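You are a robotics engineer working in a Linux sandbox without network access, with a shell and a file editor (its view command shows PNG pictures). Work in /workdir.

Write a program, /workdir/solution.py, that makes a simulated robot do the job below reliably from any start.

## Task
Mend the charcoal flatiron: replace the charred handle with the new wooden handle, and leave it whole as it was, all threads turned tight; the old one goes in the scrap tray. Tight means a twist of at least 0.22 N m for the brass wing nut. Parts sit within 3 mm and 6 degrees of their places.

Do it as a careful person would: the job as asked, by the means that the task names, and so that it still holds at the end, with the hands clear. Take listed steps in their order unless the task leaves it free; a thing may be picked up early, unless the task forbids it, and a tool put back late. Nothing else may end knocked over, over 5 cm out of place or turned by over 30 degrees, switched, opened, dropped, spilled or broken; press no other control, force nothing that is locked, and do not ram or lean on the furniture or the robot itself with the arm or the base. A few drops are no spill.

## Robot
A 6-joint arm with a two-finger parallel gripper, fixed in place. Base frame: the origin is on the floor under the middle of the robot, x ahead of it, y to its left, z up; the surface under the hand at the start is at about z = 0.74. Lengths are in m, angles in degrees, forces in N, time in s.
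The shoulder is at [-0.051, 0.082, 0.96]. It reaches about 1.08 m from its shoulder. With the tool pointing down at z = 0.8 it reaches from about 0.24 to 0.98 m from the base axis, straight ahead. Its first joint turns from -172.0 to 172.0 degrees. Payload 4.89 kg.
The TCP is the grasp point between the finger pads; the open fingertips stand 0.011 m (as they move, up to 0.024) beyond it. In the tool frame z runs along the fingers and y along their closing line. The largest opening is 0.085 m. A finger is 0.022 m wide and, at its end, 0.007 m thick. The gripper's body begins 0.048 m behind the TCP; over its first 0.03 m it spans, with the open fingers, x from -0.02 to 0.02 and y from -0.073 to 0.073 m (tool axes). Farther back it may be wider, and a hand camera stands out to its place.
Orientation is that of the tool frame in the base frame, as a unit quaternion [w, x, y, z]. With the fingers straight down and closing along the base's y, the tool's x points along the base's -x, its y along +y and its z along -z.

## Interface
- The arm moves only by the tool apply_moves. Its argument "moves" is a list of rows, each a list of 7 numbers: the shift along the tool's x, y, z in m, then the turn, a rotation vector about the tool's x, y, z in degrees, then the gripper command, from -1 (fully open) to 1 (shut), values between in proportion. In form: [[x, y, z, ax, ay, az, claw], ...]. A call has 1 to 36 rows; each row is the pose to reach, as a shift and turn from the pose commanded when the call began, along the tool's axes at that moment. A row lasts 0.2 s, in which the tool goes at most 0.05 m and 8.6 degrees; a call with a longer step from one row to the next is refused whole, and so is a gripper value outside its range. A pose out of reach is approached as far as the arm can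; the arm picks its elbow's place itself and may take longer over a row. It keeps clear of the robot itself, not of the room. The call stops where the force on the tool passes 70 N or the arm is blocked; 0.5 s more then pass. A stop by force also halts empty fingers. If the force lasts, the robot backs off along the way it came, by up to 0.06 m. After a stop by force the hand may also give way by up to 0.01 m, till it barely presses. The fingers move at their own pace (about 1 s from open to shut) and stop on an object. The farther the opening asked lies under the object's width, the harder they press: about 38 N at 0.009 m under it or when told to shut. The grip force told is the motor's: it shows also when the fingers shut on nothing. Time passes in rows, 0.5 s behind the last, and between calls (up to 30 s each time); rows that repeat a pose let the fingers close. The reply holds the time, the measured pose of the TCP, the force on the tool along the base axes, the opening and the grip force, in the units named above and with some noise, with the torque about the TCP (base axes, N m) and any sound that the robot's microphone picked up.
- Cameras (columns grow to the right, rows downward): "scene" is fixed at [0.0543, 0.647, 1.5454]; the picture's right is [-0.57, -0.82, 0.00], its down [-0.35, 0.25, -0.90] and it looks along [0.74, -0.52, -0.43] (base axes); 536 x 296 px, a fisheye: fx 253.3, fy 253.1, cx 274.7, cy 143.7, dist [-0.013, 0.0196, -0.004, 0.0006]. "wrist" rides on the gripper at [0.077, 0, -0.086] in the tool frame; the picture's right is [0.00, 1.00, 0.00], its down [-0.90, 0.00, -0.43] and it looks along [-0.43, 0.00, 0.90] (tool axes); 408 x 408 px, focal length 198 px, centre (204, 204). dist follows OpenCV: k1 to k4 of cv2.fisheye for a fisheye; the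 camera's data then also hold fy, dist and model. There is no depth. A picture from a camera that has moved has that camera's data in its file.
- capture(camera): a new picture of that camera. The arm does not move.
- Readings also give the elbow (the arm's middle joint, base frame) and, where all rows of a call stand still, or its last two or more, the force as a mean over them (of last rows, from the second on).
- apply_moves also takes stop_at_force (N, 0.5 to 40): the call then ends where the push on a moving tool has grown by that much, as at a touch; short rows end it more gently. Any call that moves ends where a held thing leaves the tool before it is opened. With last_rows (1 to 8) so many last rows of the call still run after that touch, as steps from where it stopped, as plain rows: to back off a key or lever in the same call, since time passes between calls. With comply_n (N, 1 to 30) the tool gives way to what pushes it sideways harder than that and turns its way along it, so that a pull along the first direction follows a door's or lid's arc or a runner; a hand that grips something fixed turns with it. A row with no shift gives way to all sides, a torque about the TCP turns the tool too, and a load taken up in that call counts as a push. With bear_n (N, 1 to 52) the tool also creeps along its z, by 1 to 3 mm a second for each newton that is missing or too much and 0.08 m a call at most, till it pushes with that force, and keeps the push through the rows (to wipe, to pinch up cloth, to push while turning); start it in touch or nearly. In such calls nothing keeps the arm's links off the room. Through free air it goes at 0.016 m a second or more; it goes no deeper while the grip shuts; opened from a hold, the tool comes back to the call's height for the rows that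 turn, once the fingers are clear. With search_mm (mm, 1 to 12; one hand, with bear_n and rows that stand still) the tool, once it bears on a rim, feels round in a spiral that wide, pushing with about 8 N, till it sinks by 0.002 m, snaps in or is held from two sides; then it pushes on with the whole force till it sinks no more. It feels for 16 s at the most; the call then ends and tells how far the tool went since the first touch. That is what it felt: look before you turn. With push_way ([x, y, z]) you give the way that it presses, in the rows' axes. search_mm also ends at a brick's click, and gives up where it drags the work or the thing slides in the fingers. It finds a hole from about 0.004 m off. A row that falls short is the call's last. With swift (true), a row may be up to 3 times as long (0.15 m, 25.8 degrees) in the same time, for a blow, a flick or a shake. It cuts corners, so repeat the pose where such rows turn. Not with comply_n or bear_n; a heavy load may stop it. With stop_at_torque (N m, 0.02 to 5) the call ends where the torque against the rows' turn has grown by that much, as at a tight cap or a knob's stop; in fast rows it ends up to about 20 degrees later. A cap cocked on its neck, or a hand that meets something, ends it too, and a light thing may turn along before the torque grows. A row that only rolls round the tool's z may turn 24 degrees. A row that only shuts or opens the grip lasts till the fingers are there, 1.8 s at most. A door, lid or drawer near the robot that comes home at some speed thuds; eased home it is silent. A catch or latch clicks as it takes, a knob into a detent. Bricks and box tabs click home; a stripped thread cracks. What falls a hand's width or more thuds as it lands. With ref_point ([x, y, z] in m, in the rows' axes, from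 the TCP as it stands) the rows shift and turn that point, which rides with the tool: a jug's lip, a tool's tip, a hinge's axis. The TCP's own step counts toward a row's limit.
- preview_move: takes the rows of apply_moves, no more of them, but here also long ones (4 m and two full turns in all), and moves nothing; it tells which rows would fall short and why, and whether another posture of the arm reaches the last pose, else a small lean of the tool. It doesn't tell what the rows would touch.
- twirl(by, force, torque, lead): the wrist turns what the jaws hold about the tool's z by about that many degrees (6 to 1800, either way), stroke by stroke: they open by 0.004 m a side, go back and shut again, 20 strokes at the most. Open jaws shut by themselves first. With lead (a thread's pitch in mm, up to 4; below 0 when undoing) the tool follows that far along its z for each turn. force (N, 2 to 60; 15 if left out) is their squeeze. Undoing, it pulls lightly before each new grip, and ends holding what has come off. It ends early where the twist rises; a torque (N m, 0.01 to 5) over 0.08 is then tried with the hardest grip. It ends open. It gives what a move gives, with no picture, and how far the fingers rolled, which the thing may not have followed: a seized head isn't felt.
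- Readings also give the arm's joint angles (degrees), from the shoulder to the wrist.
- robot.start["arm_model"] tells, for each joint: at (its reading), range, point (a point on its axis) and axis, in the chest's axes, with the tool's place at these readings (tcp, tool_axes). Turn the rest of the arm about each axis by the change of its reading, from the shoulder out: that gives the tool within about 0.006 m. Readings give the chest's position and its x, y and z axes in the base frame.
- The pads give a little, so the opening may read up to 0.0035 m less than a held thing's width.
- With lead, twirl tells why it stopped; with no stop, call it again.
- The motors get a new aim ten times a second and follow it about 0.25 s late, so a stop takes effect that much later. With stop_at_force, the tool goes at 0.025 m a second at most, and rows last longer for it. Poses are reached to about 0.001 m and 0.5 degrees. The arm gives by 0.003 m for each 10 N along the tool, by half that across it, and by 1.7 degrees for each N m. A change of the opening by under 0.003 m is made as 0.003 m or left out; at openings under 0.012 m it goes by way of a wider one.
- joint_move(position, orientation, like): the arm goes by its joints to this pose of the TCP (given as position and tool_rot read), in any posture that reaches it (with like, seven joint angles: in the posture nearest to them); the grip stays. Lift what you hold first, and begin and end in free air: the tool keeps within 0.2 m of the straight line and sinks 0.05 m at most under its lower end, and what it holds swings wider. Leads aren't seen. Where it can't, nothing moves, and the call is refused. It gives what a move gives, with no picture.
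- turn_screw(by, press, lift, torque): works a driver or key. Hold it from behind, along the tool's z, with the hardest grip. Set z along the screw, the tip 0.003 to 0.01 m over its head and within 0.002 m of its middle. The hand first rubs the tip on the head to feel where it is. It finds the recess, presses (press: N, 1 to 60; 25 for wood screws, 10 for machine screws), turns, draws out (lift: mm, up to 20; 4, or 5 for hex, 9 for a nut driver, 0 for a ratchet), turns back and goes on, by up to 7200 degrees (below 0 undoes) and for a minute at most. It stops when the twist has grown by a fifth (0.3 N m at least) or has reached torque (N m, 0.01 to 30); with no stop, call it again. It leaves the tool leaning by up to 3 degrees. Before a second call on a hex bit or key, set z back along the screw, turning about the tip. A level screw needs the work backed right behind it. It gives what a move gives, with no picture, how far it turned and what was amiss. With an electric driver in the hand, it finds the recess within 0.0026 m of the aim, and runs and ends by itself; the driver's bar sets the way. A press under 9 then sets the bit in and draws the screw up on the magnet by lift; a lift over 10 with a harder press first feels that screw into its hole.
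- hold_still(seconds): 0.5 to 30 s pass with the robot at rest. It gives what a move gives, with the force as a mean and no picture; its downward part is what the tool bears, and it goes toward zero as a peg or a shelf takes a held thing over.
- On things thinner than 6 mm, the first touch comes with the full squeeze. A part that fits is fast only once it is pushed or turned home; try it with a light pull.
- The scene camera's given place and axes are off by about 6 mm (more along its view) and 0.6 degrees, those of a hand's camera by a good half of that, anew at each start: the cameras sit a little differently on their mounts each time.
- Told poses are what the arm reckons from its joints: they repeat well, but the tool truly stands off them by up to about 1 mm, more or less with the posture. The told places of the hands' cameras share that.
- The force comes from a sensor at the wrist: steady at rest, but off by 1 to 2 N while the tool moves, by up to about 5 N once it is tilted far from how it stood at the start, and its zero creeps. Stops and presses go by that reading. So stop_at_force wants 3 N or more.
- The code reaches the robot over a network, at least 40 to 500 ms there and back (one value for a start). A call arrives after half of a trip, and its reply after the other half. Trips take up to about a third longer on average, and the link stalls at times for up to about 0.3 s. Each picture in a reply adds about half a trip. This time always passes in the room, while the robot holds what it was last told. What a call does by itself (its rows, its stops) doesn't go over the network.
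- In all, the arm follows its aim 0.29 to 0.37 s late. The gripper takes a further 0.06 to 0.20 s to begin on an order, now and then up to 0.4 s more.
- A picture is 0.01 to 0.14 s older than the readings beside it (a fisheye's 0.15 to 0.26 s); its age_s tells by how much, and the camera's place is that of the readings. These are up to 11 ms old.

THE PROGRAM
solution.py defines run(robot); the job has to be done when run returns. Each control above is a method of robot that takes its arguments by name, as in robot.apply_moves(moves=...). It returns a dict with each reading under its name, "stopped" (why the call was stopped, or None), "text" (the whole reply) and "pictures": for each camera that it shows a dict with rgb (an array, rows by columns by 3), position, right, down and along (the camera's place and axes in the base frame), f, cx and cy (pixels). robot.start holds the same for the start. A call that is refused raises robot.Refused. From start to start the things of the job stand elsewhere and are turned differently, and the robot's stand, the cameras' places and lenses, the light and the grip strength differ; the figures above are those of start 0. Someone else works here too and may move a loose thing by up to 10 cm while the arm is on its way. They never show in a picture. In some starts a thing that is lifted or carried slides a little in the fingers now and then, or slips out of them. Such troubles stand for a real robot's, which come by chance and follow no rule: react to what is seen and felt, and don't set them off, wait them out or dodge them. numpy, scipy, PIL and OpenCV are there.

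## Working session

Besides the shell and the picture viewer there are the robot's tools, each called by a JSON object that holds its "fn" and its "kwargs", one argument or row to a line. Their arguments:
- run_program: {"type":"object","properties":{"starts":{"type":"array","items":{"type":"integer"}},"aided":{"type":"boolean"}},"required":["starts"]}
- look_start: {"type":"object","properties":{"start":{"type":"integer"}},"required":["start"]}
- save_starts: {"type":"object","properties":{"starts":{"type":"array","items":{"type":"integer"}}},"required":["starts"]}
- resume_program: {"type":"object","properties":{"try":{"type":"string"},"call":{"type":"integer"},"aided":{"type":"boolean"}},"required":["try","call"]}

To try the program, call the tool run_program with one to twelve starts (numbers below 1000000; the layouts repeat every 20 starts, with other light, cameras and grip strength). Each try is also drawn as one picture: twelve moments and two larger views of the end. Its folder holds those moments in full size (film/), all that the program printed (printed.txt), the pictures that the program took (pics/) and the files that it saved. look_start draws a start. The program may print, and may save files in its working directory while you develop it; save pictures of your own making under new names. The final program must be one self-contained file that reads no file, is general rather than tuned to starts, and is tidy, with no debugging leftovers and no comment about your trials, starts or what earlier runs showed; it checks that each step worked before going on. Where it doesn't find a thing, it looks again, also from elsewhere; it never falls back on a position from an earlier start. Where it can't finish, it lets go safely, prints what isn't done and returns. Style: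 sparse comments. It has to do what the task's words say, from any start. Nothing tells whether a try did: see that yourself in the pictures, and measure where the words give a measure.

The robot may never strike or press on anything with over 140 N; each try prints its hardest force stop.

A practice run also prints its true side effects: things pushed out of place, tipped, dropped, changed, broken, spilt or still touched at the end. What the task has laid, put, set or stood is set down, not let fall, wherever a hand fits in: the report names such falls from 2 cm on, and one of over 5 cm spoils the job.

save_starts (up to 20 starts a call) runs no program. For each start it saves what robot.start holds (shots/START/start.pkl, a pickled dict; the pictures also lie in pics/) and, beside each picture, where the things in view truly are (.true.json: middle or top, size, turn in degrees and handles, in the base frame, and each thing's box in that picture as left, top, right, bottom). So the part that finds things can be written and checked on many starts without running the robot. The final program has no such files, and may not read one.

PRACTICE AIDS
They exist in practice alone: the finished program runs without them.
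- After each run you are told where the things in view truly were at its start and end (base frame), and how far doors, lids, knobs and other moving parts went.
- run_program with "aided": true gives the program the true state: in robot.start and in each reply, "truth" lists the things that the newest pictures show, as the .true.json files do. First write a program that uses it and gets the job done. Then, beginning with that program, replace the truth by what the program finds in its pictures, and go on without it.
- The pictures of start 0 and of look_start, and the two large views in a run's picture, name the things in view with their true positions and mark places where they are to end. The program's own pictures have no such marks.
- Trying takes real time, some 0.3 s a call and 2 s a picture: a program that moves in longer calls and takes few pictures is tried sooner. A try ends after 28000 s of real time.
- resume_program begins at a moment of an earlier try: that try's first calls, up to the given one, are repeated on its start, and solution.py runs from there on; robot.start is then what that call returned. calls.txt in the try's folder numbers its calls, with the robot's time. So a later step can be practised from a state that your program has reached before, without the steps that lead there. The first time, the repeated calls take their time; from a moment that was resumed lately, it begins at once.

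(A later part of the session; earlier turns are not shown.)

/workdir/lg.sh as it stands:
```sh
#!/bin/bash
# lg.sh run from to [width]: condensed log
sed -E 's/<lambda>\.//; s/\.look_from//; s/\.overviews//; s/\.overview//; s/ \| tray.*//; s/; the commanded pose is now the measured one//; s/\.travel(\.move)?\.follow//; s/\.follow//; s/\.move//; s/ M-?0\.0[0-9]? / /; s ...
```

{"fn": "run_program", "kwargs": {
  "starts": [60,62,65,66,67,69,72,78,81,85],
  "aided": true
}}

```text
start 60: the program ran to its end; ended at 767 s after 369 calls; force stops 0; side effects: none; picture: runs/021_start60/film.png
truly, at the start (base frame, m): new wooden handle middle [0.13, 0.685, 0.762], turned 159.0 degrees; brass wing nut middle [0.358, 0.655, 0.897], turned 0.0 degrees; brass wing nut middle [0.494, 0.655, 0.897], turned 0.0 degrees; charred handle middle [0.426, 0.655, 0.882], turned 0.0 degrees; scrap top [0.655, 0.65, 0.756], turned 0.0 degrees; charcoal flatiron middle [0.413, 0.655, 0.823], turned 0.0 degrees; teal work board middle [0.42, 0.645, 0.746], turned 0.0 degrees
truly, at the end (base frame, m): new wooden handle middle [0.13, 0.685, 0.762], turned 159.0 degrees; brass wing nut middle [0.36, 0.653, 0.894], turned 82.0 degrees; charred handle middle [0.426, 0.655, 0.882], turned 0.0 degrees; scrap top [0.655, 0.65, 0.756], turned 0.0 degrees; charcoal flatiron middle [0.413, 0.655, 0.823], turned 0.0 degrees; teal work board middle [0.42, 0.645, 0.746], turned 0.0 degrees; scrap tray middle [0.655, 0.65, 0.764], turned 0.0 degrees
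drop [ 56. -55.  97.] drop [49.  5. 99.] ok 271.5
While test: stopped in row 3: the force on the tool changed by as much as was asked; the commanded pose now lies on the row's line, as far along as the tool got
drop [-35.  32. 105.] ok 426.7
While test: stopped in row 1: the held thing left the tool; the commanded pose is now the measured one
drop [-60.  48.  96.] ok 598.8
drop [ 43.  -2. 101.] ok 684.5
While test: the fingers missed the wing nut
While test: the fingers missed the wing nut
While test: the fingers missed the wing nut
t 767.1

start 62: the program ran to its end; ended at 526 s after 248 calls; force stops 0; side effects: none; picture: runs/021_start62/film.png
truly, at the start (base frame, m): new wooden handle middle [0.099, 0.731, 0.762], turned -7.0 degrees; brass wing nut middle [0.308, 0.655, 0.897], turned 0.0 degrees; brass wing nut middle [0.444, 0.655, 0.897], turned 0.0 degrees; charred handle middle [0.376, 0.655, 0.882], turned 0.0 degrees; scrap top [0.605, 0.65, 0.756], turned 0.0 degrees
truly, at the end (base frame, m): new wooden handle middle [0.099, 0.731, 0.762], turned -7.0 degrees; brass wing nut middle [0.473, 0.864, 0.747], turned -12.0 degrees; brass wing nut middle [0.444, 0.655, 0.897], turned 0.0 degrees; charred handle middle [0.376, 0.655, 0.882], turned 0.0 degrees; scrap top [0.605, 0.65, 0.756], turned 0.0 degrees; charcoal flatiron middle [0.363, 0.655, 0.823], turned 0.0 degrees; teal work board middle [0.37, 0.645, 0.746], turned 0.0 degrees; scrap tray middle [0.605, 0.65, 0.764], turned 0.0 degrees; small t-shirt middle [0.85, 0.688, 0.772], its own corners (two of the hem, then the upper outer ends) [[0.879, 0.59, 0.746], [0.892, 0.679, 0.742], [0.922, 0.759, 0.743], [0.756, 0.653, 0.741]], the middle of its top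 edge [0.815, 0.787, 0.749], 23% lying open
drop [ 84. -55.  99.] drop [-24. -15. 100.] ok 303.1
While test: there is no place to look from
While test: there is no place to look from
While test: there is no place to look from
While test: there is no place to look from
While test: there is no place to look from
While test: there is no place to look from
While test: there is no place to look from
While test: there is no place to look from
While test: there is no place to look from
While test: there is no place to look from
t 525.9

start 65: the program ran to its end; ended at 788 s after 358 calls; force stops 0; side effects: none; picture: runs/021_start65/film.png
truly, at the start (base frame, m): new wooden handle middle [0.069, 0.74, 0.762], turned -135.0 degrees; brass wing nut middle [0.258, 0.755, 0.897], turned 0.0 degrees; brass wing nut middle [0.394, 0.755, 0.897], turned 0.0 degrees; charred handle middle [0.326, 0.755, 0.882], turned 0.0 degrees; scrap top [0.555, 0.75, 0.756], turned 0.0 degrees
truly, at the end (base frame, m): new wooden handle middle [0.069, 0.74, 0.762], turned -135.0 degrees; brass wing nut middle [0.279, 0.81, 0.761], turned -11.0 degrees; brass wing nut middle [0.394, 0.755, 0.897], turned 0.0 degrees; charred handle middle [0.326, 0.755, 0.882], turned 0.0 degrees; scrap top [0.555, 0.75, 0.756], turned 0.0 degrees; charcoal flatiron middle [0.313, 0.755, 0.823], turned 0.0 degrees; teal work board middle [0.32, 0.745, 0.746], turned 0.0 degrees; scrap tray middle [0.555, 0.75, 0.764], turned 0.0 degrees
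drop [-110.   29.   94.] drop [107.  58.  85.] ok 344.1
drop [46. 25. 91.] ok 445.1
While test: stopped in row 8: the held thing left the tool; the commanded pose is now the measured one
While test: the held thing slipped out
drop [ 47. -55.  94.] ok 646.2
While test: the fingers met something beside the wing nut
While test: the fingers met something beside the wing nut
t 787.7

start 66: the program ran to its end; ended at 785 s after 372 calls; force stops 0; side effects: none; picture: runs/021_start66/film.png
truly, at the start (base frame, m): new wooden handle middle [0.688, 0.116, 0.762], turned 36.0 degrees; brass wing nut middle [0.645, 0.308, 0.897], turned 90.0 degrees; brass wing nut middle [0.645, 0.444, 0.897], turned 90.0 degrees; charred handle middle [0.645, 0.376, 0.882], turned 90.0 degrees; scrap top [0.65, 0.605, 0.756], turned 90.0 degrees; charcoal flatiron middle [0.645, 0.362, 0.823], turned 90.0 degrees
truly, at the end (base frame, m): new wooden handle middle [0.688, 0.116, 0.762], turned 36.0 degrees; brass wing nut middle [0.592, 0.481, 0.761], turned 55.0 degrees; brass wing nut middle [0.645, 0.444, 0.897], turned 90.0 degrees; charred handle middle [0.645, 0.376, 0.882], turned 90.0 degrees; scrap top [0.65, 0.605, 0.756], turned 90.0 degrees; charcoal flatiron middle [0.645, 0.362, 0.823], turned 90.0 degrees; scrap tray middle [0.65, 0.605, 0.764], turned 90.0 degrees; teal work board middle [0.655, 0.37, 0.746], turned 90.0 degrees; small t-shirt middle [0.612, 0.85, 0.772], its own corners (two of the hem, then the upper outer ends) [[0.709, 0.879, 0.746], [0.621, 0.892, 0.742], [0.541, 0.922, 0.743], [0.647, 0.756, 0.741]], the middle of its top edge [0.512, 0.815, 0.749], 23% lying open
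drop [-34.  10.  96.] drop [ 12. -59. 105.] ok 344.9
drop [-26. -40. 101.] ok 495.3
drop [-44. -28.  98.] ok 587.6
drop [19.  9. 93.] ok 681.8
drop [-104.  -52.   90.] ok 784.8
t 784.8

start 67: the program ran to its end; ended at 788 s after 353 calls; force stops 0; side effects: none; picture: runs/021_start67/film.png
truly, at the start (base frame, m): new wooden handle middle [0.297, 0.609, 0.762], turned 76.0 degrees; brass wing nut middle [0.408, 0.705, 0.897], turned 0.0 degrees; charred handle middle [0.476, 0.705, 0.882], turned 0.0 degrees; scrap top [0.705, 0.7, 0.756], turned 0.0 degrees
truly, at the end (base frame, m): new wooden handle middle [0.297, 0.609, 0.762], turned 76.0 degrees; brass wing nut middle [0.768, 0.607, 0.761], turned -153.0 degrees; scrap top [0.621, 0.703, 0.761], turned -2.0 degrees; scrap tray middle [0.622, 0.703, 0.769], turned -2.0 degrees; small t-shirt middle [0.95, 0.738, 0.772], its own corners (two of the hem, then the upper outer ends) [[0.979, 0.641, 0.746], [0.992, 0.729, 0.742], [1.022, 0.809, 0.743], [0.856, 0.703, 0.741]], the middle of its top edge [0.915, 0.838, 0.749], 23% lying open; charcoal flatiron middle [0.463, 0.705, 0.823], turned 0.0 degrees; teal work board middle [0.47, 0.695, 0.746], turned 0.0 degrees
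drop [-93.  37.  88.] t 788.4

start 69: the program ran to its end; ended at 428 s after 223 calls; force stops 0; side effects: none; picture: runs/021_start69/film.png
truly, at the start (base frame, m): new wooden handle middle [0.03, 0.737, 0.762], turned 137.0 degrees; brass wing nut middle [0.258, 0.705, 0.897], turned 0.0 degrees; brass wing nut middle [0.394, 0.705, 0.897], turned 0.0 degrees; charred handle middle [0.326, 0.705, 0.882], turned 0.0 degrees; scrap top [0.555, 0.7, 0.756], turned 0.0 degrees
truly, at the end (base frame, m): new wooden handle middle [0.03, 0.737, 0.762], turned 137.0 degrees; brass wing nut middle [0.397, 0.745, 0.839], turned 15.0 degrees; brass wing nut middle [0.394, 0.705, 0.897], turned 0.0 degrees; charred handle middle [0.326, 0.705, 0.882], turned 0.0 degrees; scrap top [0.555, 0.7, 0.756], turned 0.0 degrees; charcoal flatiron middle [0.313, 0.705, 0.823], turned 0.0 degrees; teal work board middle [0.32, 0.695, 0.746], turned 0.0 degrees; scrap tray middle [0.555, 0.7, 0.764], turned 0.0 degrees
drop [-70. -41.  96.] While test: the fingers missed the wing nut
While test: the fingers missed the wing nut
While test: the fingers missed the wing nut
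While test: the fingers missed the wing nut
While test: the fingers missed the wing nut
While test: the fingers missed the wing nut
While test: the fingers missed the wing nut
While test: the fingers missed the wing nut
While test: the fingers missed the wing nut
While test: the fingers missed the wing nut
t 428.0

start 72: the program ran to its end; ended at 813 s after 438 calls; force stops 0; side effects: none; picture: runs/021_start72/film.png
truly, at the start (base frame, m): new wooden handle middle [0.189, 0.608, 0.762], turned -44.0 degrees; brass wing nut middle [0.408, 0.655, 0.897], turned 0.0 degrees; brass wing nut middle [0.544, 0.655, 0.897], turned 0.0 degrees; charred handle middle [0.476, 0.655, 0.882], turned 0.0 degrees; scrap top [0.705, 0.65, 0.756], turned 0.0 degrees
truly, at the end (base frame, m): new wooden handle middle [0.189, 0.608, 0.762], turned -44.0 degrees; brass wing nut middle [0.352, 0.542, 0.761], turned 38.0 degrees; charred handle middle [0.477, 0.654, 0.882], turned 0.0 degrees; teal work board middle [0.47, 0.645, 0.746], turned 0.0 degrees; charcoal flatiron middle [0.463, 0.655, 0.823], turned 0.0 degrees; form column middle [0.32, 0.443, 0.403], turned 0.0 degrees; form slice middle [0.442, 0.556, 0.386], turned -6.0 degrees; form slice middle [0.442, 0.453, 0.386], turned 0.0 degrees; form foot middle [0.32, 0.53, 0.392], turned 0.0 degrees; green work board middle [0.32, 0.555, 0.377], turned 0.0 degrees; form slice middle [0.556, 0.457, 0.386], turned 7.0 degrees
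drop [ 3. -8. 86.] drop [ -0.  22. 105.] ok 241.1
drop [ 63. -21.  94.] ok 317.8
While test: the held thing touched too early
drop [-46. -27.  88.] ok 462.8
drop [-34. -25.  90.] ok 565.4
While test: the held thing touched too early
drop [-21.   8. 102.] ok 720.4
t 813.2

start 78: the program ran to its end; ended at 766 s after 375 calls; force stops 0; side effects: none; picture: runs/021_start78/film.png
truly, at the start (base frame, m): new wooden handle middle [0.212, 0.681, 0.762], turned 124.0 degrees; charred handle middle [0.476, 0.705, 0.882], turned 0.0 degrees; scrap top [0.705, 0.7, 0.756], turned 0.0 degrees
truly, at the end (base frame, m): new wooden handle middle [0.212, 0.681, 0.762], turned 124.0 degrees; brass wing nut middle [0.352, 0.591, 0.761], turned 53.0 degrees; charred handle middle [0.476, 0.705, 0.882], turned 0.0 degrees; scrap top [0.706, 0.7, 0.756], turned 0.0 degrees; teal work board middle [0.47, 0.695, 0.746], turned 0.0 degrees; charcoal flatiron middle [0.463, 0.705, 0.823], turned 0.0 degrees; scrap tray middle [0.706, 0.7, 0.764], turned 0.0 degrees
drop [ 23. -10. 100.] drop [-100.   28.   93.] ok 316.9
While test: the fingers missed the wing nut
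While test: the fingers missed the wing nut
While test: the fingers missed the wing nut
drop [-97.  33.  91.] ok 553.7
While test: the wing nut has moved
t 765.9

start 81: the program ran to its end; ended at 869 s after 471 calls; force stops 0; side effects: none; picture: runs/021_start81/film.png
truly, at the start (base frame, m): new wooden handle middle [0.143, -0.736, 0.762], turned -45.0 degrees; brass wing nut middle [0.308, -0.645, 0.897], turned 0.0 degrees; charred handle middle [0.376, -0.645, 0.882], turned 0.0 degrees; scrap top [0.605, -0.65, 0.756], turned 0.0 degrees
truly, at the end (base frame, m): new wooden handle middle [0.142, -0.739, 0.762], turned -43.0 degrees; brass wing nut middle [0.444, -0.645, 0.897], turned 0.0 degrees; charred handle middle [0.376, -0.645, 0.882], turned 0.0 degrees; charcoal flatiron middle [0.362, -0.645, 0.823], turned 0.0 degrees; teal work board middle [0.37, -0.655, 0.746], turned 0.0 degrees; scrap tray middle [0.605, -0.65, 0.764], turned 0.0 degrees
drop [-99.  25.  92.] While test: the arm fell short
While test: the arm fell short
drop [ 97. -27.  91.] ok 363.1
drop [ 89. -50.  89.] ok 447.3
While test: the arm fell short
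While test: the arm fell short
While test: the arm fell short
drop [ 41. -16.  86.] ok 601.6
drop [-29. -20.  96.] ok 697.4
drop [ 40. -43. 101.] ok 736.8
While test: no loose wing nut is in sight
t 868.9

start 85: the program ran to its end; ended at 583 s after 287 calls; force stops 0; side effects: none; picture: runs/021_start85/film.png
truly, at the start (base frame, m): new wooden handle middle [0.069, 0.74, 0.762], turned -135.0 degrees; brass wing nut middle [0.258, 0.755, 0.897], turned 0.0 degrees; brass wing nut middle [0.394, 0.755, 0.897], turned 0.0 degrees; charred handle middle [0.326, 0.755, 0.882], turned 0.0 degrees; scrap top [0.555, 0.75, 0.756], turned 0.0 degrees; charcoal flatiron middle [0.313, 0.755, 0.823], turned 0.0 degrees; teal work board middle [0.32, 0.745, 0.746], turned 0.0 degrees
truly, at the end (base frame, m): new wooden handle middle [0.069, 0.739, 0.762], turned -135.0 degrees; brass wing nut middle [0.394, 0.75, 0.897], turned 6.0 degrees; charred handle middle [0.326, 0.75, 0.882], turned 0.0 degrees; scrap top [0.555, 0.748, 0.756], turned 0.0 degrees; charcoal flatiron middle [0.313, 0.751, 0.823], turned -1.0 degrees; teal work board middle [0.32, 0.743, 0.746], turned 0.0 degrees; scrap tray middle [0.555, 0.748, 0.764], turned 0.0 degrees
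drop [ 7. 30. 89.] While test: stopped in row 3: the force on the tool changed by as much as was asked; the commanded pose now lies on the row's line, as far along as the tool got
While test: stopped in row 4: the force on the tool changed by as much as was asked; the commanded pose now lies on the row's line, as far along as the tool got
While test: stopped in row 3: the force on the tool changed by as much as was asked; the commanded pose now lies on the row's line, as far along as the tool got
While test: stopped in row 4: the force on the tool changed by as much as was asked; the commanded pose now lies on the row's line, as far along as the tool got
While test: stopped in row 3: the force on the tool changed by as much as was asked; the commanded pose now lies on the row's line, as far along as the tool got
While test: stopped in row 3: the force on the tool changed by as much as was asked; the commanded pose now lies on the row's line, as far along as the tool got
While test: stopped in row 4: the force on the tool changed by as much as was asked; the commanded pose now lies on the row's line, as far along as the tool got
While test: stopped in row 4: the force on the tool changed by as much as was asked; the commanded pose now lies on the row's line, as far along as the tool got
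While test: stopped in row 4: the force on the tool changed by as much as was asked; the commanded pose now lies on the row's line, as far along as the tool got
While test: stopped in row 4: the force on the tool changed by as much as was asked; the commanded pose now lies on the row's line, as far along as the tool got
t 583.2
```

```bash
cd /workdir && for s in 67 85 69; do n=$(grep -n "==== DROP" runs/021_start$s/log.txt | head -1 | cut -d: -f1); echo == $s; ./lg.sh 021_start$s $n $((n+48)) 140 | grep -v SHOT; done
```

```text
== 67
72:==== DROP [-93. 37. 88.]
73:#71 t166 find_nut.survey p[476.1 675.3 1039.2] y90.0 l0.3 j-41 F[0.6 0.4 -0.1] o85.3 g0
77:#74 t173 examine_nut.look_at p[589.1 622.9 932.2] y-13.8 l0.4 j54 F[0.1 0.6 0.4] o85.3 g0
78:#75 t176 examine_nut.look_at p[703.3 570.4 825.1] y-117.5 l0.3 j150 F[-0.2 0.5 0.2] o85.3 g0
79:#76 t177 examine_nut.look_at p[703. 570.4 805.4] y-117.5 l0.3 j150 F[0.4 0.2 -0.3] o85.3 g0
81:#79 t179 examine_nut.look_at p[702.6 570.5 825.2] y-117.5 l0.3 j150 F[0.4 0.3 0. ] o85.3 g0
82:#80 t183 examine_nut.look_at p[713.6 592.1 834.6] y-23.5 l2.6 j58 F[-0.1 -0.6 -0.2] o85.3 g0
83:#81 t186 examine_nut.look_at p[723.2 612.1 843.9] y62.5 l5.1 j-29 F[0.4 -0.1 0. ] o85.3 g0
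85: fit wing nut p[720.1 614.3 764. ] y19.1 t97.0 s0.48 TRUE d[-1.2 -0.5 -4.2] y-161.0 t61
86:#84 t193 free_nut.take p[708.5 607.5 831.6] y-0.3 l12.1 j36 F[-0.4 0.1 -0.3] o56.3 g0
87:#85 t196 free_nut.take p[718.6 607.1 783.5] y-0.2 l12.1 j36 F[0.1 0.1 -0.1] o56.3 g0
88:#86 t202 take.jaws p[718.5 607.1 783.6] y-0.3 l12.2 j36 F[-0.4 -0.8 -0.4] o21.5 g35
89:#87 t204 take.lift p[718.3 606.8 812.4] y-0.2 l12.1 j36 F[0.2 -0.1 -2.8] o22.3 g35
90:#88 t205 put_aside.set_down p[718.4 607.7 832.2] y-0.1 l12.2 j36 F[0.2 0.1 -2.5] o23.2 g35
91:#89 t210 put_aside.set_down p[178.1 594.1 814.7] y59.3 l12.1 j7 F[-0.1 0.1 -0.2] o0.0 g25
92:#90 t211 put_aside.set_down p[177.7 593.8 809.8] y59.3 l12.1 j7 F[0. -0.3 -0.2] o0.0 g24
93:#91 t214 take_nut.set_down.touch p[177.8 593.9 778.5] y59.3 l12.1 j7 F[0. -0.4 0. ] o0.0 g24
94:#92 t216 take_nut.set_down.touch p[177.8 593.5 777.6] y59.3 l12.1 j7 F[0.2 0.1 0.3] o0.0 g24 stopped in row 3: force
95:#93 t217 take_nut.free_nut.touch.bear p[177.8 593.5 777.6] y59.3 l12.1 j7 F[0.2 -0.3 2.5] o0.0 g24
96:#94 t218 take_nut.set_down.let_go p[177.8 593.5 777.6] y59.3 l12.1 j7 F[0.3 -0.2 2.2] o0.0 g24
97:#95 t220 take_nut.free_nut.let_go.jaws p[178.2 593.2 776.8] y59.3 l12.1 j7 F[0.5 0.1 1. ] o46.4 g0
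98:#96 t222 take_nut.set_down.let_go p[171.3 582.9 835.6] y59.3 l12.1 j7 F[-0.2 0.5 -1.1] o46.4 g0
99:#97 t226 find_nut.survey p[475.6 675. 1039.3] y90.2 l0.2 j-42 F[-0.1 -0.1 -0.7] o85.3 g0
103:#100 t232 examine_nut.look_at p[581. 633.2 932.5] y-13.1 l0.3 j54 F[-0.3 0.3 0. ] o85.3 g0
104:#101 t236 examine_nut.look_at p[684.7 590.1 825.5] y-116.0 l0.3 j150 F[0. 0.1 0.2] o85.3 g0
105:#102 t237 examine_nut.look_at p[685.8 590.4 804.9] y-116.0 l0.3 j150 F[0.3 0.1 -0.1] o85.3 g0
107:#105 t239 examine_nut.look_at p[685.4 589.7 824.8] y-116.0 l0.3 j150 F[-0.1 0.7 0. ] o85.3 g0
108:#106 t242 examine_nut.look_at p[699.9 609.9 832.8] y-32.1 l2.5 j68 F[-0.5 -0.2 -0.4] o85.3 g0
109:#107 t245 examine_nut.look_at p[713. 628.9 839.5] y44.1 l4.9 j-9 F[-0.2 0.7 -0.3] o85.3 g0
111: fit wing nut p[708.9 618.5 759.9] y174.8 t97.0 s0.58 TRUE d[-0.6 -0.3 -0.2] y-9.0 t97
112:#110 t251 free_nut.take p[695.9 625.2 828.4] y-0.1 l12.2 j37 F[0.4 -0.3 -0.3] o56.3 g0
113:#111 t254 free_nut.take p[706.1 625.5 779.4] y-0.0 l12.2 j37 F[0.2 0.3 0.1] o56.3 g0
114:#112 t257 take.jaws p[706.3 625.8 782.6] y-0.0 l12.3 j37 F[0.2 0. 2.9] o9.9 g34
115:#113 t259 take.lift p[705.7 625.7 809.3] y-0.0 l12.2 j37 F[0.1 -0.2 -0.8] o9.9 g35
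116:#114 t260 put_aside.set_down p[706. 625.7 849. ] y-0.0 l12.1 j37 F[-0.4 0. -0.5] o9.9 g35
117:#115 t263 put_aside.set_down p[758.7 592.9 817.7] y60.0 l12.2 j-29 F[0.5 0.3 -0.7] o9.9 g35
118:#116 t264 put_aside.set_down p[758.7 592.9 812.7] y60.0 l12.2 j-29 F[0.2 0.2 -0.5] o9.9 g35
119:#117 t268 take_nut.set_down.touch p[758.9 593. 782.6] y59.8 l12.3 j-29 F[0.1 0.5 1.8] o9.9 g35
120:#118 t269 take_nut.set_down.touch p[758.8 592.9 782.6] y60.0 l12.2 j-29 F[0.5 0.9 0. ] o9.9 g35 stopped in row 3: force
== 85
74:==== DROP [7. 30. 89.]
75:#73 t182 find_nut.survey p[327.1 724.1 1040. ] y90.0 l0.3 j-30 F[0.2 -0.6 -0.5] o85.1 g0
79:#76 t188 nut_on_iron.look_at p[320.9 744.3 949.3] y60.1 l10.1 j1 F[0.4 0.7 0. ] o85.1 g0
80:#77 t189 nut_on_iron.look_at p[321.1 744.4 929.2] y60.1 l10.1 j1 F[0.5 0.8 0.1] o85.1 g0
83:#80 t192 free_nut.take p[321. 744.7 949.9] y60.1 l10.1 j1 F[0. 0.1 -0.6] o85.1 g0
84:#81 t195 free_nut.take p[310. 750.6 925.5] y0.2 l0.1 j62 F[-0.1 0.1 0.3] o56.3 g0
85:#82 t196 free_nut.take p[310.2 750.7 905.4] y0.2 l0.2 j62 F[0.3 0.4 0.3] o56.3 g0
86:#83 t200 free_nut.take p[310.4 751.2 855.6] y0.2 l0.1 j62 F[-0.4 0. 0.3] o56.3 g0
87:#84 t202 take.jaws p[310.2 752.2 855.9] y0.3 l0.3 j62 F[-0.5 5.3 0.2] o27.5 g23
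88:#85 t203 take.lift p[310.2 752.1 856.1] y0.3 l0.6 j62 F[0.2 5.1 -2. ] o27.5 g23 stopped in row 3: force
89:#86 t205 withdraw.lift p[310.1 752.1 856.6] y0.3 l0.8 j62 F[0. 3.4 -2.8] o27.5 g23 stopped in row 3: force
90:#87 t206 withdraw.lift p[310.1 752. 856.8] y0.5 l0.9 j62 F[1.6 5. -4.5] o27.5 g23 stopped in row 3: force
91:#88 t207 withdraw.lift p[310. 752.1 856.9] y0.3 l0.7 j62 F[1.2 3.5 -4. ] o27.5 g22 stopped in row 3: force
92:#89 t209 withdraw.touch p[310. 752.1 856.8] y0.3 l0.6 j62 F[-0.2 0.5 -0.1] o27.5 g22 stopped in row 2: force
93:#90 t210 touch.bear p[310. 752.1 856.7] y0.3 l0.5 j62 F[-0.6 4.1 1.2] o27.5 g23
94:#91 t212 touch.bear p[310. 752.1 856.7] y0.3 l0.5 j62 F[-0.8 3.1 4.6] o27.5 g22
95:#92 t214 withdraw.jaws p[310. 752.1 856.8] y0.3 l0.5 j62 F[0.3 0.1 -0. ] o47.3 g0
96:#93 t217 withdraw p[309.9 750.8 903.8] y-0.1 l0.1 j62 F[0.2 0.9 -0.4] o47.3 g0
97:#94 t218 find_nut.survey p[310.2 751.5 924.3] y-0.1 l0.1 j62 F[0.5 1.1 -0.7] o47.3 g0
98:#95 t222 find_nut.survey p[327.5 725.3 1040. ] y90.0 l0.3 j-30 F[0. 1. -0.6] o85.1 g0
102:#98 t228 nut_on_iron.look_at p[320.6 744.6 950. ] y60.3 l9.9 j1 F[-0.4 0.6 0. ] o85.1 g0
103:#99 t229 nut_on_iron.look_at p[320.7 744.7 928.9] y60.2 l9.8 j1 F[-0.4 0.8 0.3] o85.1 g0
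106:#102 t232 free_nut.take p[320.6 744.7 950.3] y60.3 l9.9 j1 F[-0.2 0.7 -1.2] o85.1 g0
107:#103 t236 free_nut.take p[321.1 749.8 925.7] y0.1 l0.4 j61 F[1. -0.3 -0.1] o56.1 g0
108:#104 t237 free_nut.take p[321.2 750.1 906. ] y0.2 l0.4 j61 F[0.4 -0.2 0.1] o56.1 g0
109:#105 t240 free_nut.take p[321.2 750.1 856. ] y0.2 l0.4 j61 F[-0.1 -0.1 -0.1] o56.1 g0
110:#106 t242 take.jaws p[321.1 751.5 856.3] y0.3 l0.6 j61 F[0.4 7.3 0.2] o27.5 g23
111:#107 t244 take.lift p[321.1 751.4 856.6] y0.5 l0.9 j61 F[1.4 7.2 -0.6] o27.5 g24 stopped in row 4: force
112:#108 t245 withdraw.lift p[321. 751.7 857.1] y0.5 l1.0 j61 F[0.8 6.3 0.2] o27.5 g24 stopped in row 4: force
113:#109 t247 withdraw.lift p[321.2 751.5 857.4] y0.2 l1.2 j61 F[1.3 9.8 -2.3] o27.5 g24 stopped in row 4: force
114:#110 t248 withdraw.lift p[321. 751.7 857.6] y0.3 l0.9 j61 F[0.9 9.5 -2.6] o27.5 g24 stopped in row 4: force
115:#111 t250 withdraw.touch p[321.1 751.8 857.5] y0.3 l0.8 j61 F[-0.7 5.4 0.1] o27.3 g23 stopped in row 2: force
116:#112 t251 touch.bear p[321. 751.8 857.4] y0.3 l0.7 j61 F[-1.2 9. 0.8] o27.3 g23
117:#113 t253 touch.bear p[321. 751.8 857.4] y0.3 l0.6 j61 F[-1.7 8.2 4.4] o27.3 g24
118:#114 t256 withdraw.jaws p[321. 751.8 857.4] y0.3 l0.6 j61 F[-0.2 0.9 0.2] o46.9 g0
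119:#115 t259 withdraw p[321.7 749.4 904.9] y0.3 l0.1 j61 F[0. 0.4 -0.5] o46.9 g0
120:#116 t260 find_nut.survey p[321.4 749.6 924.8] y0.3 l0.1 j61 F[0.2 0.3 -0.2] o46.9 g0
121:#117 t264 find_nut.survey p[327. 725.1 1040.2] y90.2 l0.1 j-30 F[-0.5 0.8 -0.4] o84.7 g0
== 69
75:==== DROP [-70. -41. 96.]
76:#75 t172 find_nut.survey p[326.2 674.6 1039.6] y89.7 l0.2 j-32 F[0.3 1. 0. ] o85.2 g0
80:#78 t177 nut_on_iron.look_at p[321.3 699.2 953.5] y60.5 l10.0 j-1 F[0.6 0. 0.3] o85.2 g0
81:#79 t178 nut_on_iron.look_at p[321.2 698.9 932.6] y60.5 l10.0 j-1 F[0.6 0.2 0.6] o85.2 g0
84:#82 t181 free_nut.take p[321.3 699.1 952.8] y60.5 l10.0 j-1 F[0.6 0.4 -0.1] o85.2 g0
85:#83 t183 free_nut.take p[335.6 659.2 946.1] y89.8 l12.1 j-35 F[0.5 0.9 0.2] o56.4 g0
86:#84 t184 free_nut.take p[335.7 659.5 906.2] y89.8 l12.1 j-35 F[0.5 0.4 0.4] o56.4 g0
87:#85 t187 free_nut.take p[335.8 669.5 857.7] y90.3 l12.0 j-35 F[1.1 0.2 0.8] o56.4 g0
88:#86 t189 take.jaws p[335.8 669.5 857.7] y90.3 l12.0 j-35 F[0.8 0.2 0.5] o0.0 g24
89:#87 t191 withdraw.jaws p[335.8 669.5 857.7] y90.3 l12.0 j-35 F[0.8 0.2 0.6] o47.2 g0
90:#88 t194 withdraw p[336. 659.3 906.2] y90.3 l12.2 j-36 F[0.7 0.4 -0.1] o47.2 g0
91:#89 t195 find_nut.survey p[336.1 659.3 946. ] y90.3 l12.2 j-36 F[0.9 -0.4 0.1] o47.2 g0
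92:#90 t197 find_nut.survey p[326. 674.8 1039.6] y90.2 l0.3 j-32 F[-0.1 0.5 0.2] o85.2 g0
96:#93 t202 nut_on_iron.look_at p[321.6 699.3 953.4] y60.1 l10.2 j-1 F[0.9 -0.2 0.4] o85.2 g0
97:#94 t203 nut_on_iron.look_at p[321.5 699.1 932.9] y60.1 l10.0 j-1 F[0.8 0.4 0.5] o85.2 g0
100:#97 t206 free_nut.take p[321.7 699.4 952.4] y60.1 l10.2 j-1 F[1. 0. 0.3] o85.2 g0
101:#98 t209 free_nut.take p[333.5 659.2 946.5] y89.9 l12.1 j-35 F[0.8 0.5 0.7] o56.4 g0
102:#99 t210 free_nut.take p[333.6 659.6 906.3] y89.8 l12.1 j-35 F[0.6 0.4 0.5] o56.4 g0
103:#100 t213 free_nut.take p[333.1 669.9 856.8] y89.8 l12.1 j-34 F[0.8 0.5 0.6] o56.4 g0
104:#101 t215 take.jaws p[333.2 669.7 856.8] y90.0 l11.9 j-35 F[0.8 0.1 0.3] o0.0 g24
105:#102 t217 withdraw.jaws p[333.2 669.7 856.8] y90.0 l11.9 j-35 F[0.9 0.1 0.1] o47.2 g0
106:#103 t220 withdraw p[333.3 659.5 906.2] y90.0 l11.9 j-35 F[0.9 0.2 -0.2] o47.2 g0
107:#104 t221 find_nut.survey p[333.7 659.6 946.1] y90.0 l11.9 j-35 F[0.7 -0.1 -0.1] o47.2 g0
108:#105 t223 find_nut.survey p[326.2 675.1 1039.9] y89.9 l0.4 j-32 F[0.2 0.8 0.3] o85.2 g0
112:#108 t229 nut_on_iron.look_at p[320.8 698.9 953.3] y60.3 l9.9 j-1 F[0.9 -0.6 0.4] o85.2 g0
113:#109 t230 nut_on_iron.look_at p[321. 698.8 933.1] y60.3 l9.9 j-1 F[1. 0.2 0.4] o85.2 g0
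116:#112 t232 free_nut.take p[321.1 699.1 952.2] y60.3 l9.9 j-1 F[1. 0.3 -0.3] o85.2 g0
117:#113 t235 free_nut.take p[334.2 660. 945.8] y90.0 l12.2 j-35 F[0.6 0.4 0.4] o56.4 g0
118:#114 t236 free_nut.take p[333.6 659.1 906.5] y90.0 l12.2 j-35 F[0.7 -0.1 0.3] o56.4 g0
119:#115 t239 free_nut.take p[334.4 669.7 857.1] y90.1 l11.8 j-35 F[1. 0.3 0.2] o56.4 g0
120:#116 t241 take.jaws p[334.4 669.7 857.1] y90.1 l11.8 j-35 F[0.9 0.1 0.2] o0.0 g23
121:#117 t243 withdraw.jaws p[334.4 669.7 857.1] y90.1 l11.8 j-35 F[1. 0.1 0.3] o47.2 g0
122:#118 t246 withdraw p[333.6 659.4 905.7] y90.1 l11.8 j-35 F[0.9 0.1 -0.6] o47.2 g0
123:#119 t247 find_nut.survey p[333.5 659.6 946.1] y90.1 l11.8 j-35 F[1. 0.1 -0.4] o47.2 g0
```

View /workdir/runs/021_start67/film.png

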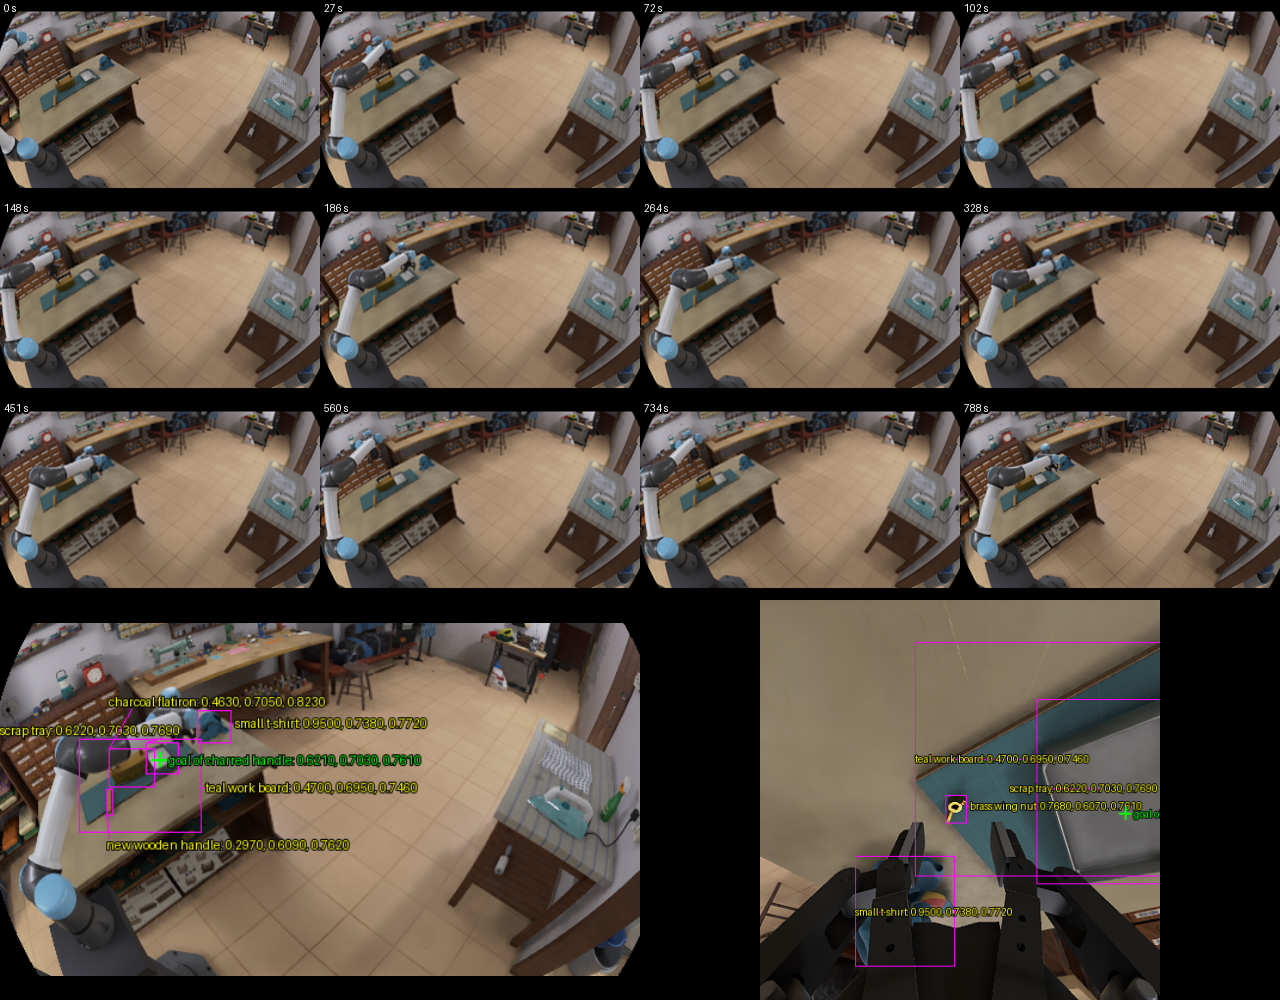

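```bash
cd /workdir && ctx(){ n=$(grep -n "$2" runs/021_start$1/log.txt | sed -n "${5:-1}p" | cut -d: -f1); echo "== $1"; grep -n "DROP" runs/021_start$1/log.txt | awk -F: -v n=$n '$1<n' | tail -1; ./lg.sh 021_start$1 $((n-$3)) $((n+$4)) 150 | grep -v SHOT; }; ctx 81 "fell short" 8 1; ctx 81 "fell short" 5 1 3;  grep -n "While\|drop" runs/021_start81/printed.txt | head -3; for s in 81 72 65 78 60; do grep -n "wing nut p\|DROP\|withdraw.jaws\|withdraw.lift" runs/021_start$s/log.txt | sed -E 's/ +/ /g; s/\[ /[/g; s/F\[.*\] M[-0-9.]+//' | cut -c1-110 > my/$s.txt; done; tail -22 my/65.txt; tail -12 my/60.txt
```

```text
== 81
72:==== DROP [-99.  25.  92.]
149:#149 t305 set_down.let_go p[189.4 -548.4 773.3] y30.1 l68.1 j-110 F[0.9 0.5 3.3] o35.6 g28
150:#150 t306 take_nut.let_go.jaws p[189.5 -548.7 772.2] y30.1 l68.1 j-110 F[1.3 0.8 0.7] o46.8 g0
151:#151 t308 set_down.let_go p[195.5 -544.9 775.2] y30.1 l68.1 j-108 F[1.2 0.4 -0.2] o46.8 g0 out of reach, approached as far as the arm can: row 2 (
152:#152 t309 take_nut.put_aside.move.follow p[189.3 -548.2 772. ] y30.3 l68.1 j-110 F[1.4 0.8 0.3] o46.8 g0
153:#153 t310 withdraw.jaws p[189.3 -548.2 772.2] y30.1 l68.1 j-110 F[1.3 1. 0.4] o46.8 g0
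154:#154 t311 withdraw p[196.1 -544.6 775.6] y30.1 l68.1 j-108 F[1.2 0.3 -0.6] o46.8 g0 out of reach, approached as far as the arm can: row 3 (row 3: 
155:#155 t315 find_nut.survey p[192.5 -459.6 882.9] y-6.0 l0.2 j-84 F[0.5 -0.2 0. ] o84.8 g0
156:#156 t317 find_nut.survey p[224.4 -462.2 864.2] y6.4 l0.2 j-93 F[-0.7 -0.1 0.1] o84.8 g0
157:!!!! MISHAP survey the arm fell short
== 81
235:==== DROP [ 89. -50.  89.]
292:#282 t549 withdraw.jaws p[194. -544.7 773.3] y29.6 l67.7 j-108 F[1.2 0.4 -1.2] o46.8 g0
293:#283 t550 withdraw p[194. -544.7 773.3] y29.6 l67.7 j-108 F[1.2 0.5 -1.1] o46.8 g0 out of reach, approached as far as the arm can: row 1 (row 1: t
294:#284 t554 find_nut.survey p[222.7 -574.1 865.8] y-1.9 l0.3 j-85 F[0.4 -0.2 -0.2] o84.8 g0
295:#285 t558 find_nut.survey p[282.7 -517.9 854.7] y14.1 l0.2 j-95 F[0.1 -0.8 0. ] o84.8 g0
296:!!!! MISHAP survey the arm fell short
1:drop [-99.  25.  92.] While test: the arm fell short
2:While test: the arm fell short
3:drop [ 97. -27.  91.] ok 363.1
144: fit wing nut p[178.5 645.5 778.8] y-33.1 t1.0 s0.82 TRUE d[1.3 0.4 -2.9] y-33.0 t0
150:==== DROP [107. 58. 85.]
160: fit wing nut p[222. 696.2 751.7] y121.9 t0.0 s0.67 TRUE d[1. 0.2 0. ] y124.0 t0
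185: fit wing nut p[175. 644.6 751.7] y80.2 t0.0 s0.75 TRUE d[0. -0.4 -0. ] y82.0 t0
189: fit wing nut p[174.6 644.7 751.7] y79.7 t0.0 s0.61 TRUE d[-0.4 -0.3 -0. ] y82.0 t0
195: fit wing nut p[173.7 645.4 779.2] y80.6 t1.2 s0.76 TRUE d[-1.1 0.4 -2.5] y82.0 t0
196: fit wing nut p[172.6 645.6 777.7] y80.7 t1.2 s0.77 TRUE d[-2.2 0.6 -4. ] y82.0 t0
203:==== DROP [46. 25. 91.]
214: fit wing nut p[346.8 690.2 762.9] y-68.9 t121.0 s0.55 TRUE d[0.3 0.3 -0.8] y-67.0 t101
222:#216 t488 withdraw.jaws p[199.3 640.9 842.2] y90.0 l11.8 j-25  o47.3 g0
234: fit wing nut p[267.6 686.6 760. ] y-109.7 t97.0 s0.56 TRUE d[-0.1 -0.6 -0.1] y-107.0 t97
258: fit wing nut p[183.5 641.9 759.8] y-103.9 t97.0 s0.58 TRUE d[0.6 -0.6 -0.3] y-104.0 t97
262: fit wing nut p[182.1 642.8 759.8] y-103.1 t97.0 s0.75 TRUE d[-0.8 0.1 -0.3] y-104.0 t97
271:#265 t593 withdraw.jaws p[163.3 637.6 771.1] y-29.9 l68.0 j59  o46.8 g0
283: fit wing nut p[174.1 629.6 751.7] y116.7 t0.0 s0.70 TRUE d[0.1 -0.4 -0. ] y119.0 t0
286: fit wing nut p[173.3 630.3 751.7] y119.5 t0.0 s0.62 TRUE d[-0.7 0.3 -0. ] y119.0 t0
292: fit wing nut p[172.1 629.9 779.2] y118.7 t1.3 s0.81 TRUE d[-0.7 -0. -2.5] y119.0 t0
299:==== DROP [47. -55. 94.]
337: fit wing nut p[278.8 810. 751.7] y-10.9 t0.0 s0.59 TRUE d[-0.2 0. 0. ] y-11.0 t0
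343:#336 t736 withdraw.jaws p[277.5 815.8 809.6] y-75.2 l0.1 j141  o56.5 g0
358: fit wing nut p[278.9 810.3 751.7] y-8.3 t0.0 s0.59 TRUE d[-0.1 0.3 -0. ] y-11.0 t0
364:#357 t785 withdraw.jaws p[278. 816.4 809.8] y-75.0 l0.1 j141  o56.5 g0
260: fit wing nut p[364.6 502.3 748. ] y-1.7 t97.0 s0.49 TRUE d[-1.4 0.1 -0.1] y12.0 t97
284: fit wing nut p[245. 546.9 751.7] y43.6 t0.0 s0.80 TRUE d[-0. 0.9 -0. ] y44.0 t0
287: fit wing nut p[245.1 547. 751.7] y43.2 t0.0 s0.81 TRUE d[0.1 1. -0. ] y44.0 t0
293: fit wing nut p[245. 546.7 781.4] y43.6 t1.7 s0.88 TRUE d[0.2 0.5 -0.3] y44.0 t0
299:==== DROP [-60. 48. 96.]
331: fit wing nut p[274. 526.6 751.6] y88.0 t0.0 s0.71 TRUE d[-1. 0.6 -0.1] y-91.0 t0
334: fit wing nut p[274.5 526.2 751.6] y88.5 t0.0 s0.63 TRUE d[-0.5 0.2 -0.1] y-91.0 t0
340: fit wing nut p[272.8 525.7 778.2] y88.9 t0.4 s0.84 TRUE d[-1.2 0.7 -3.5] y-91.0 t0
346:==== DROP [43. -2. 101.]
360:#338 t709 withdraw.jaws p[434.8 620.7 857. ] y89.8 l12.3 j-44  o46.8 g0
376:#353 t736 withdraw.jaws p[433.2 621.2 857.5] y90.0 l12.1 j-44  o47.3 g0
392:#368 t764 withdraw.jaws p[438.6 621.3 857. ] y90.1 l11.9 j-44  o46.8 g0
```

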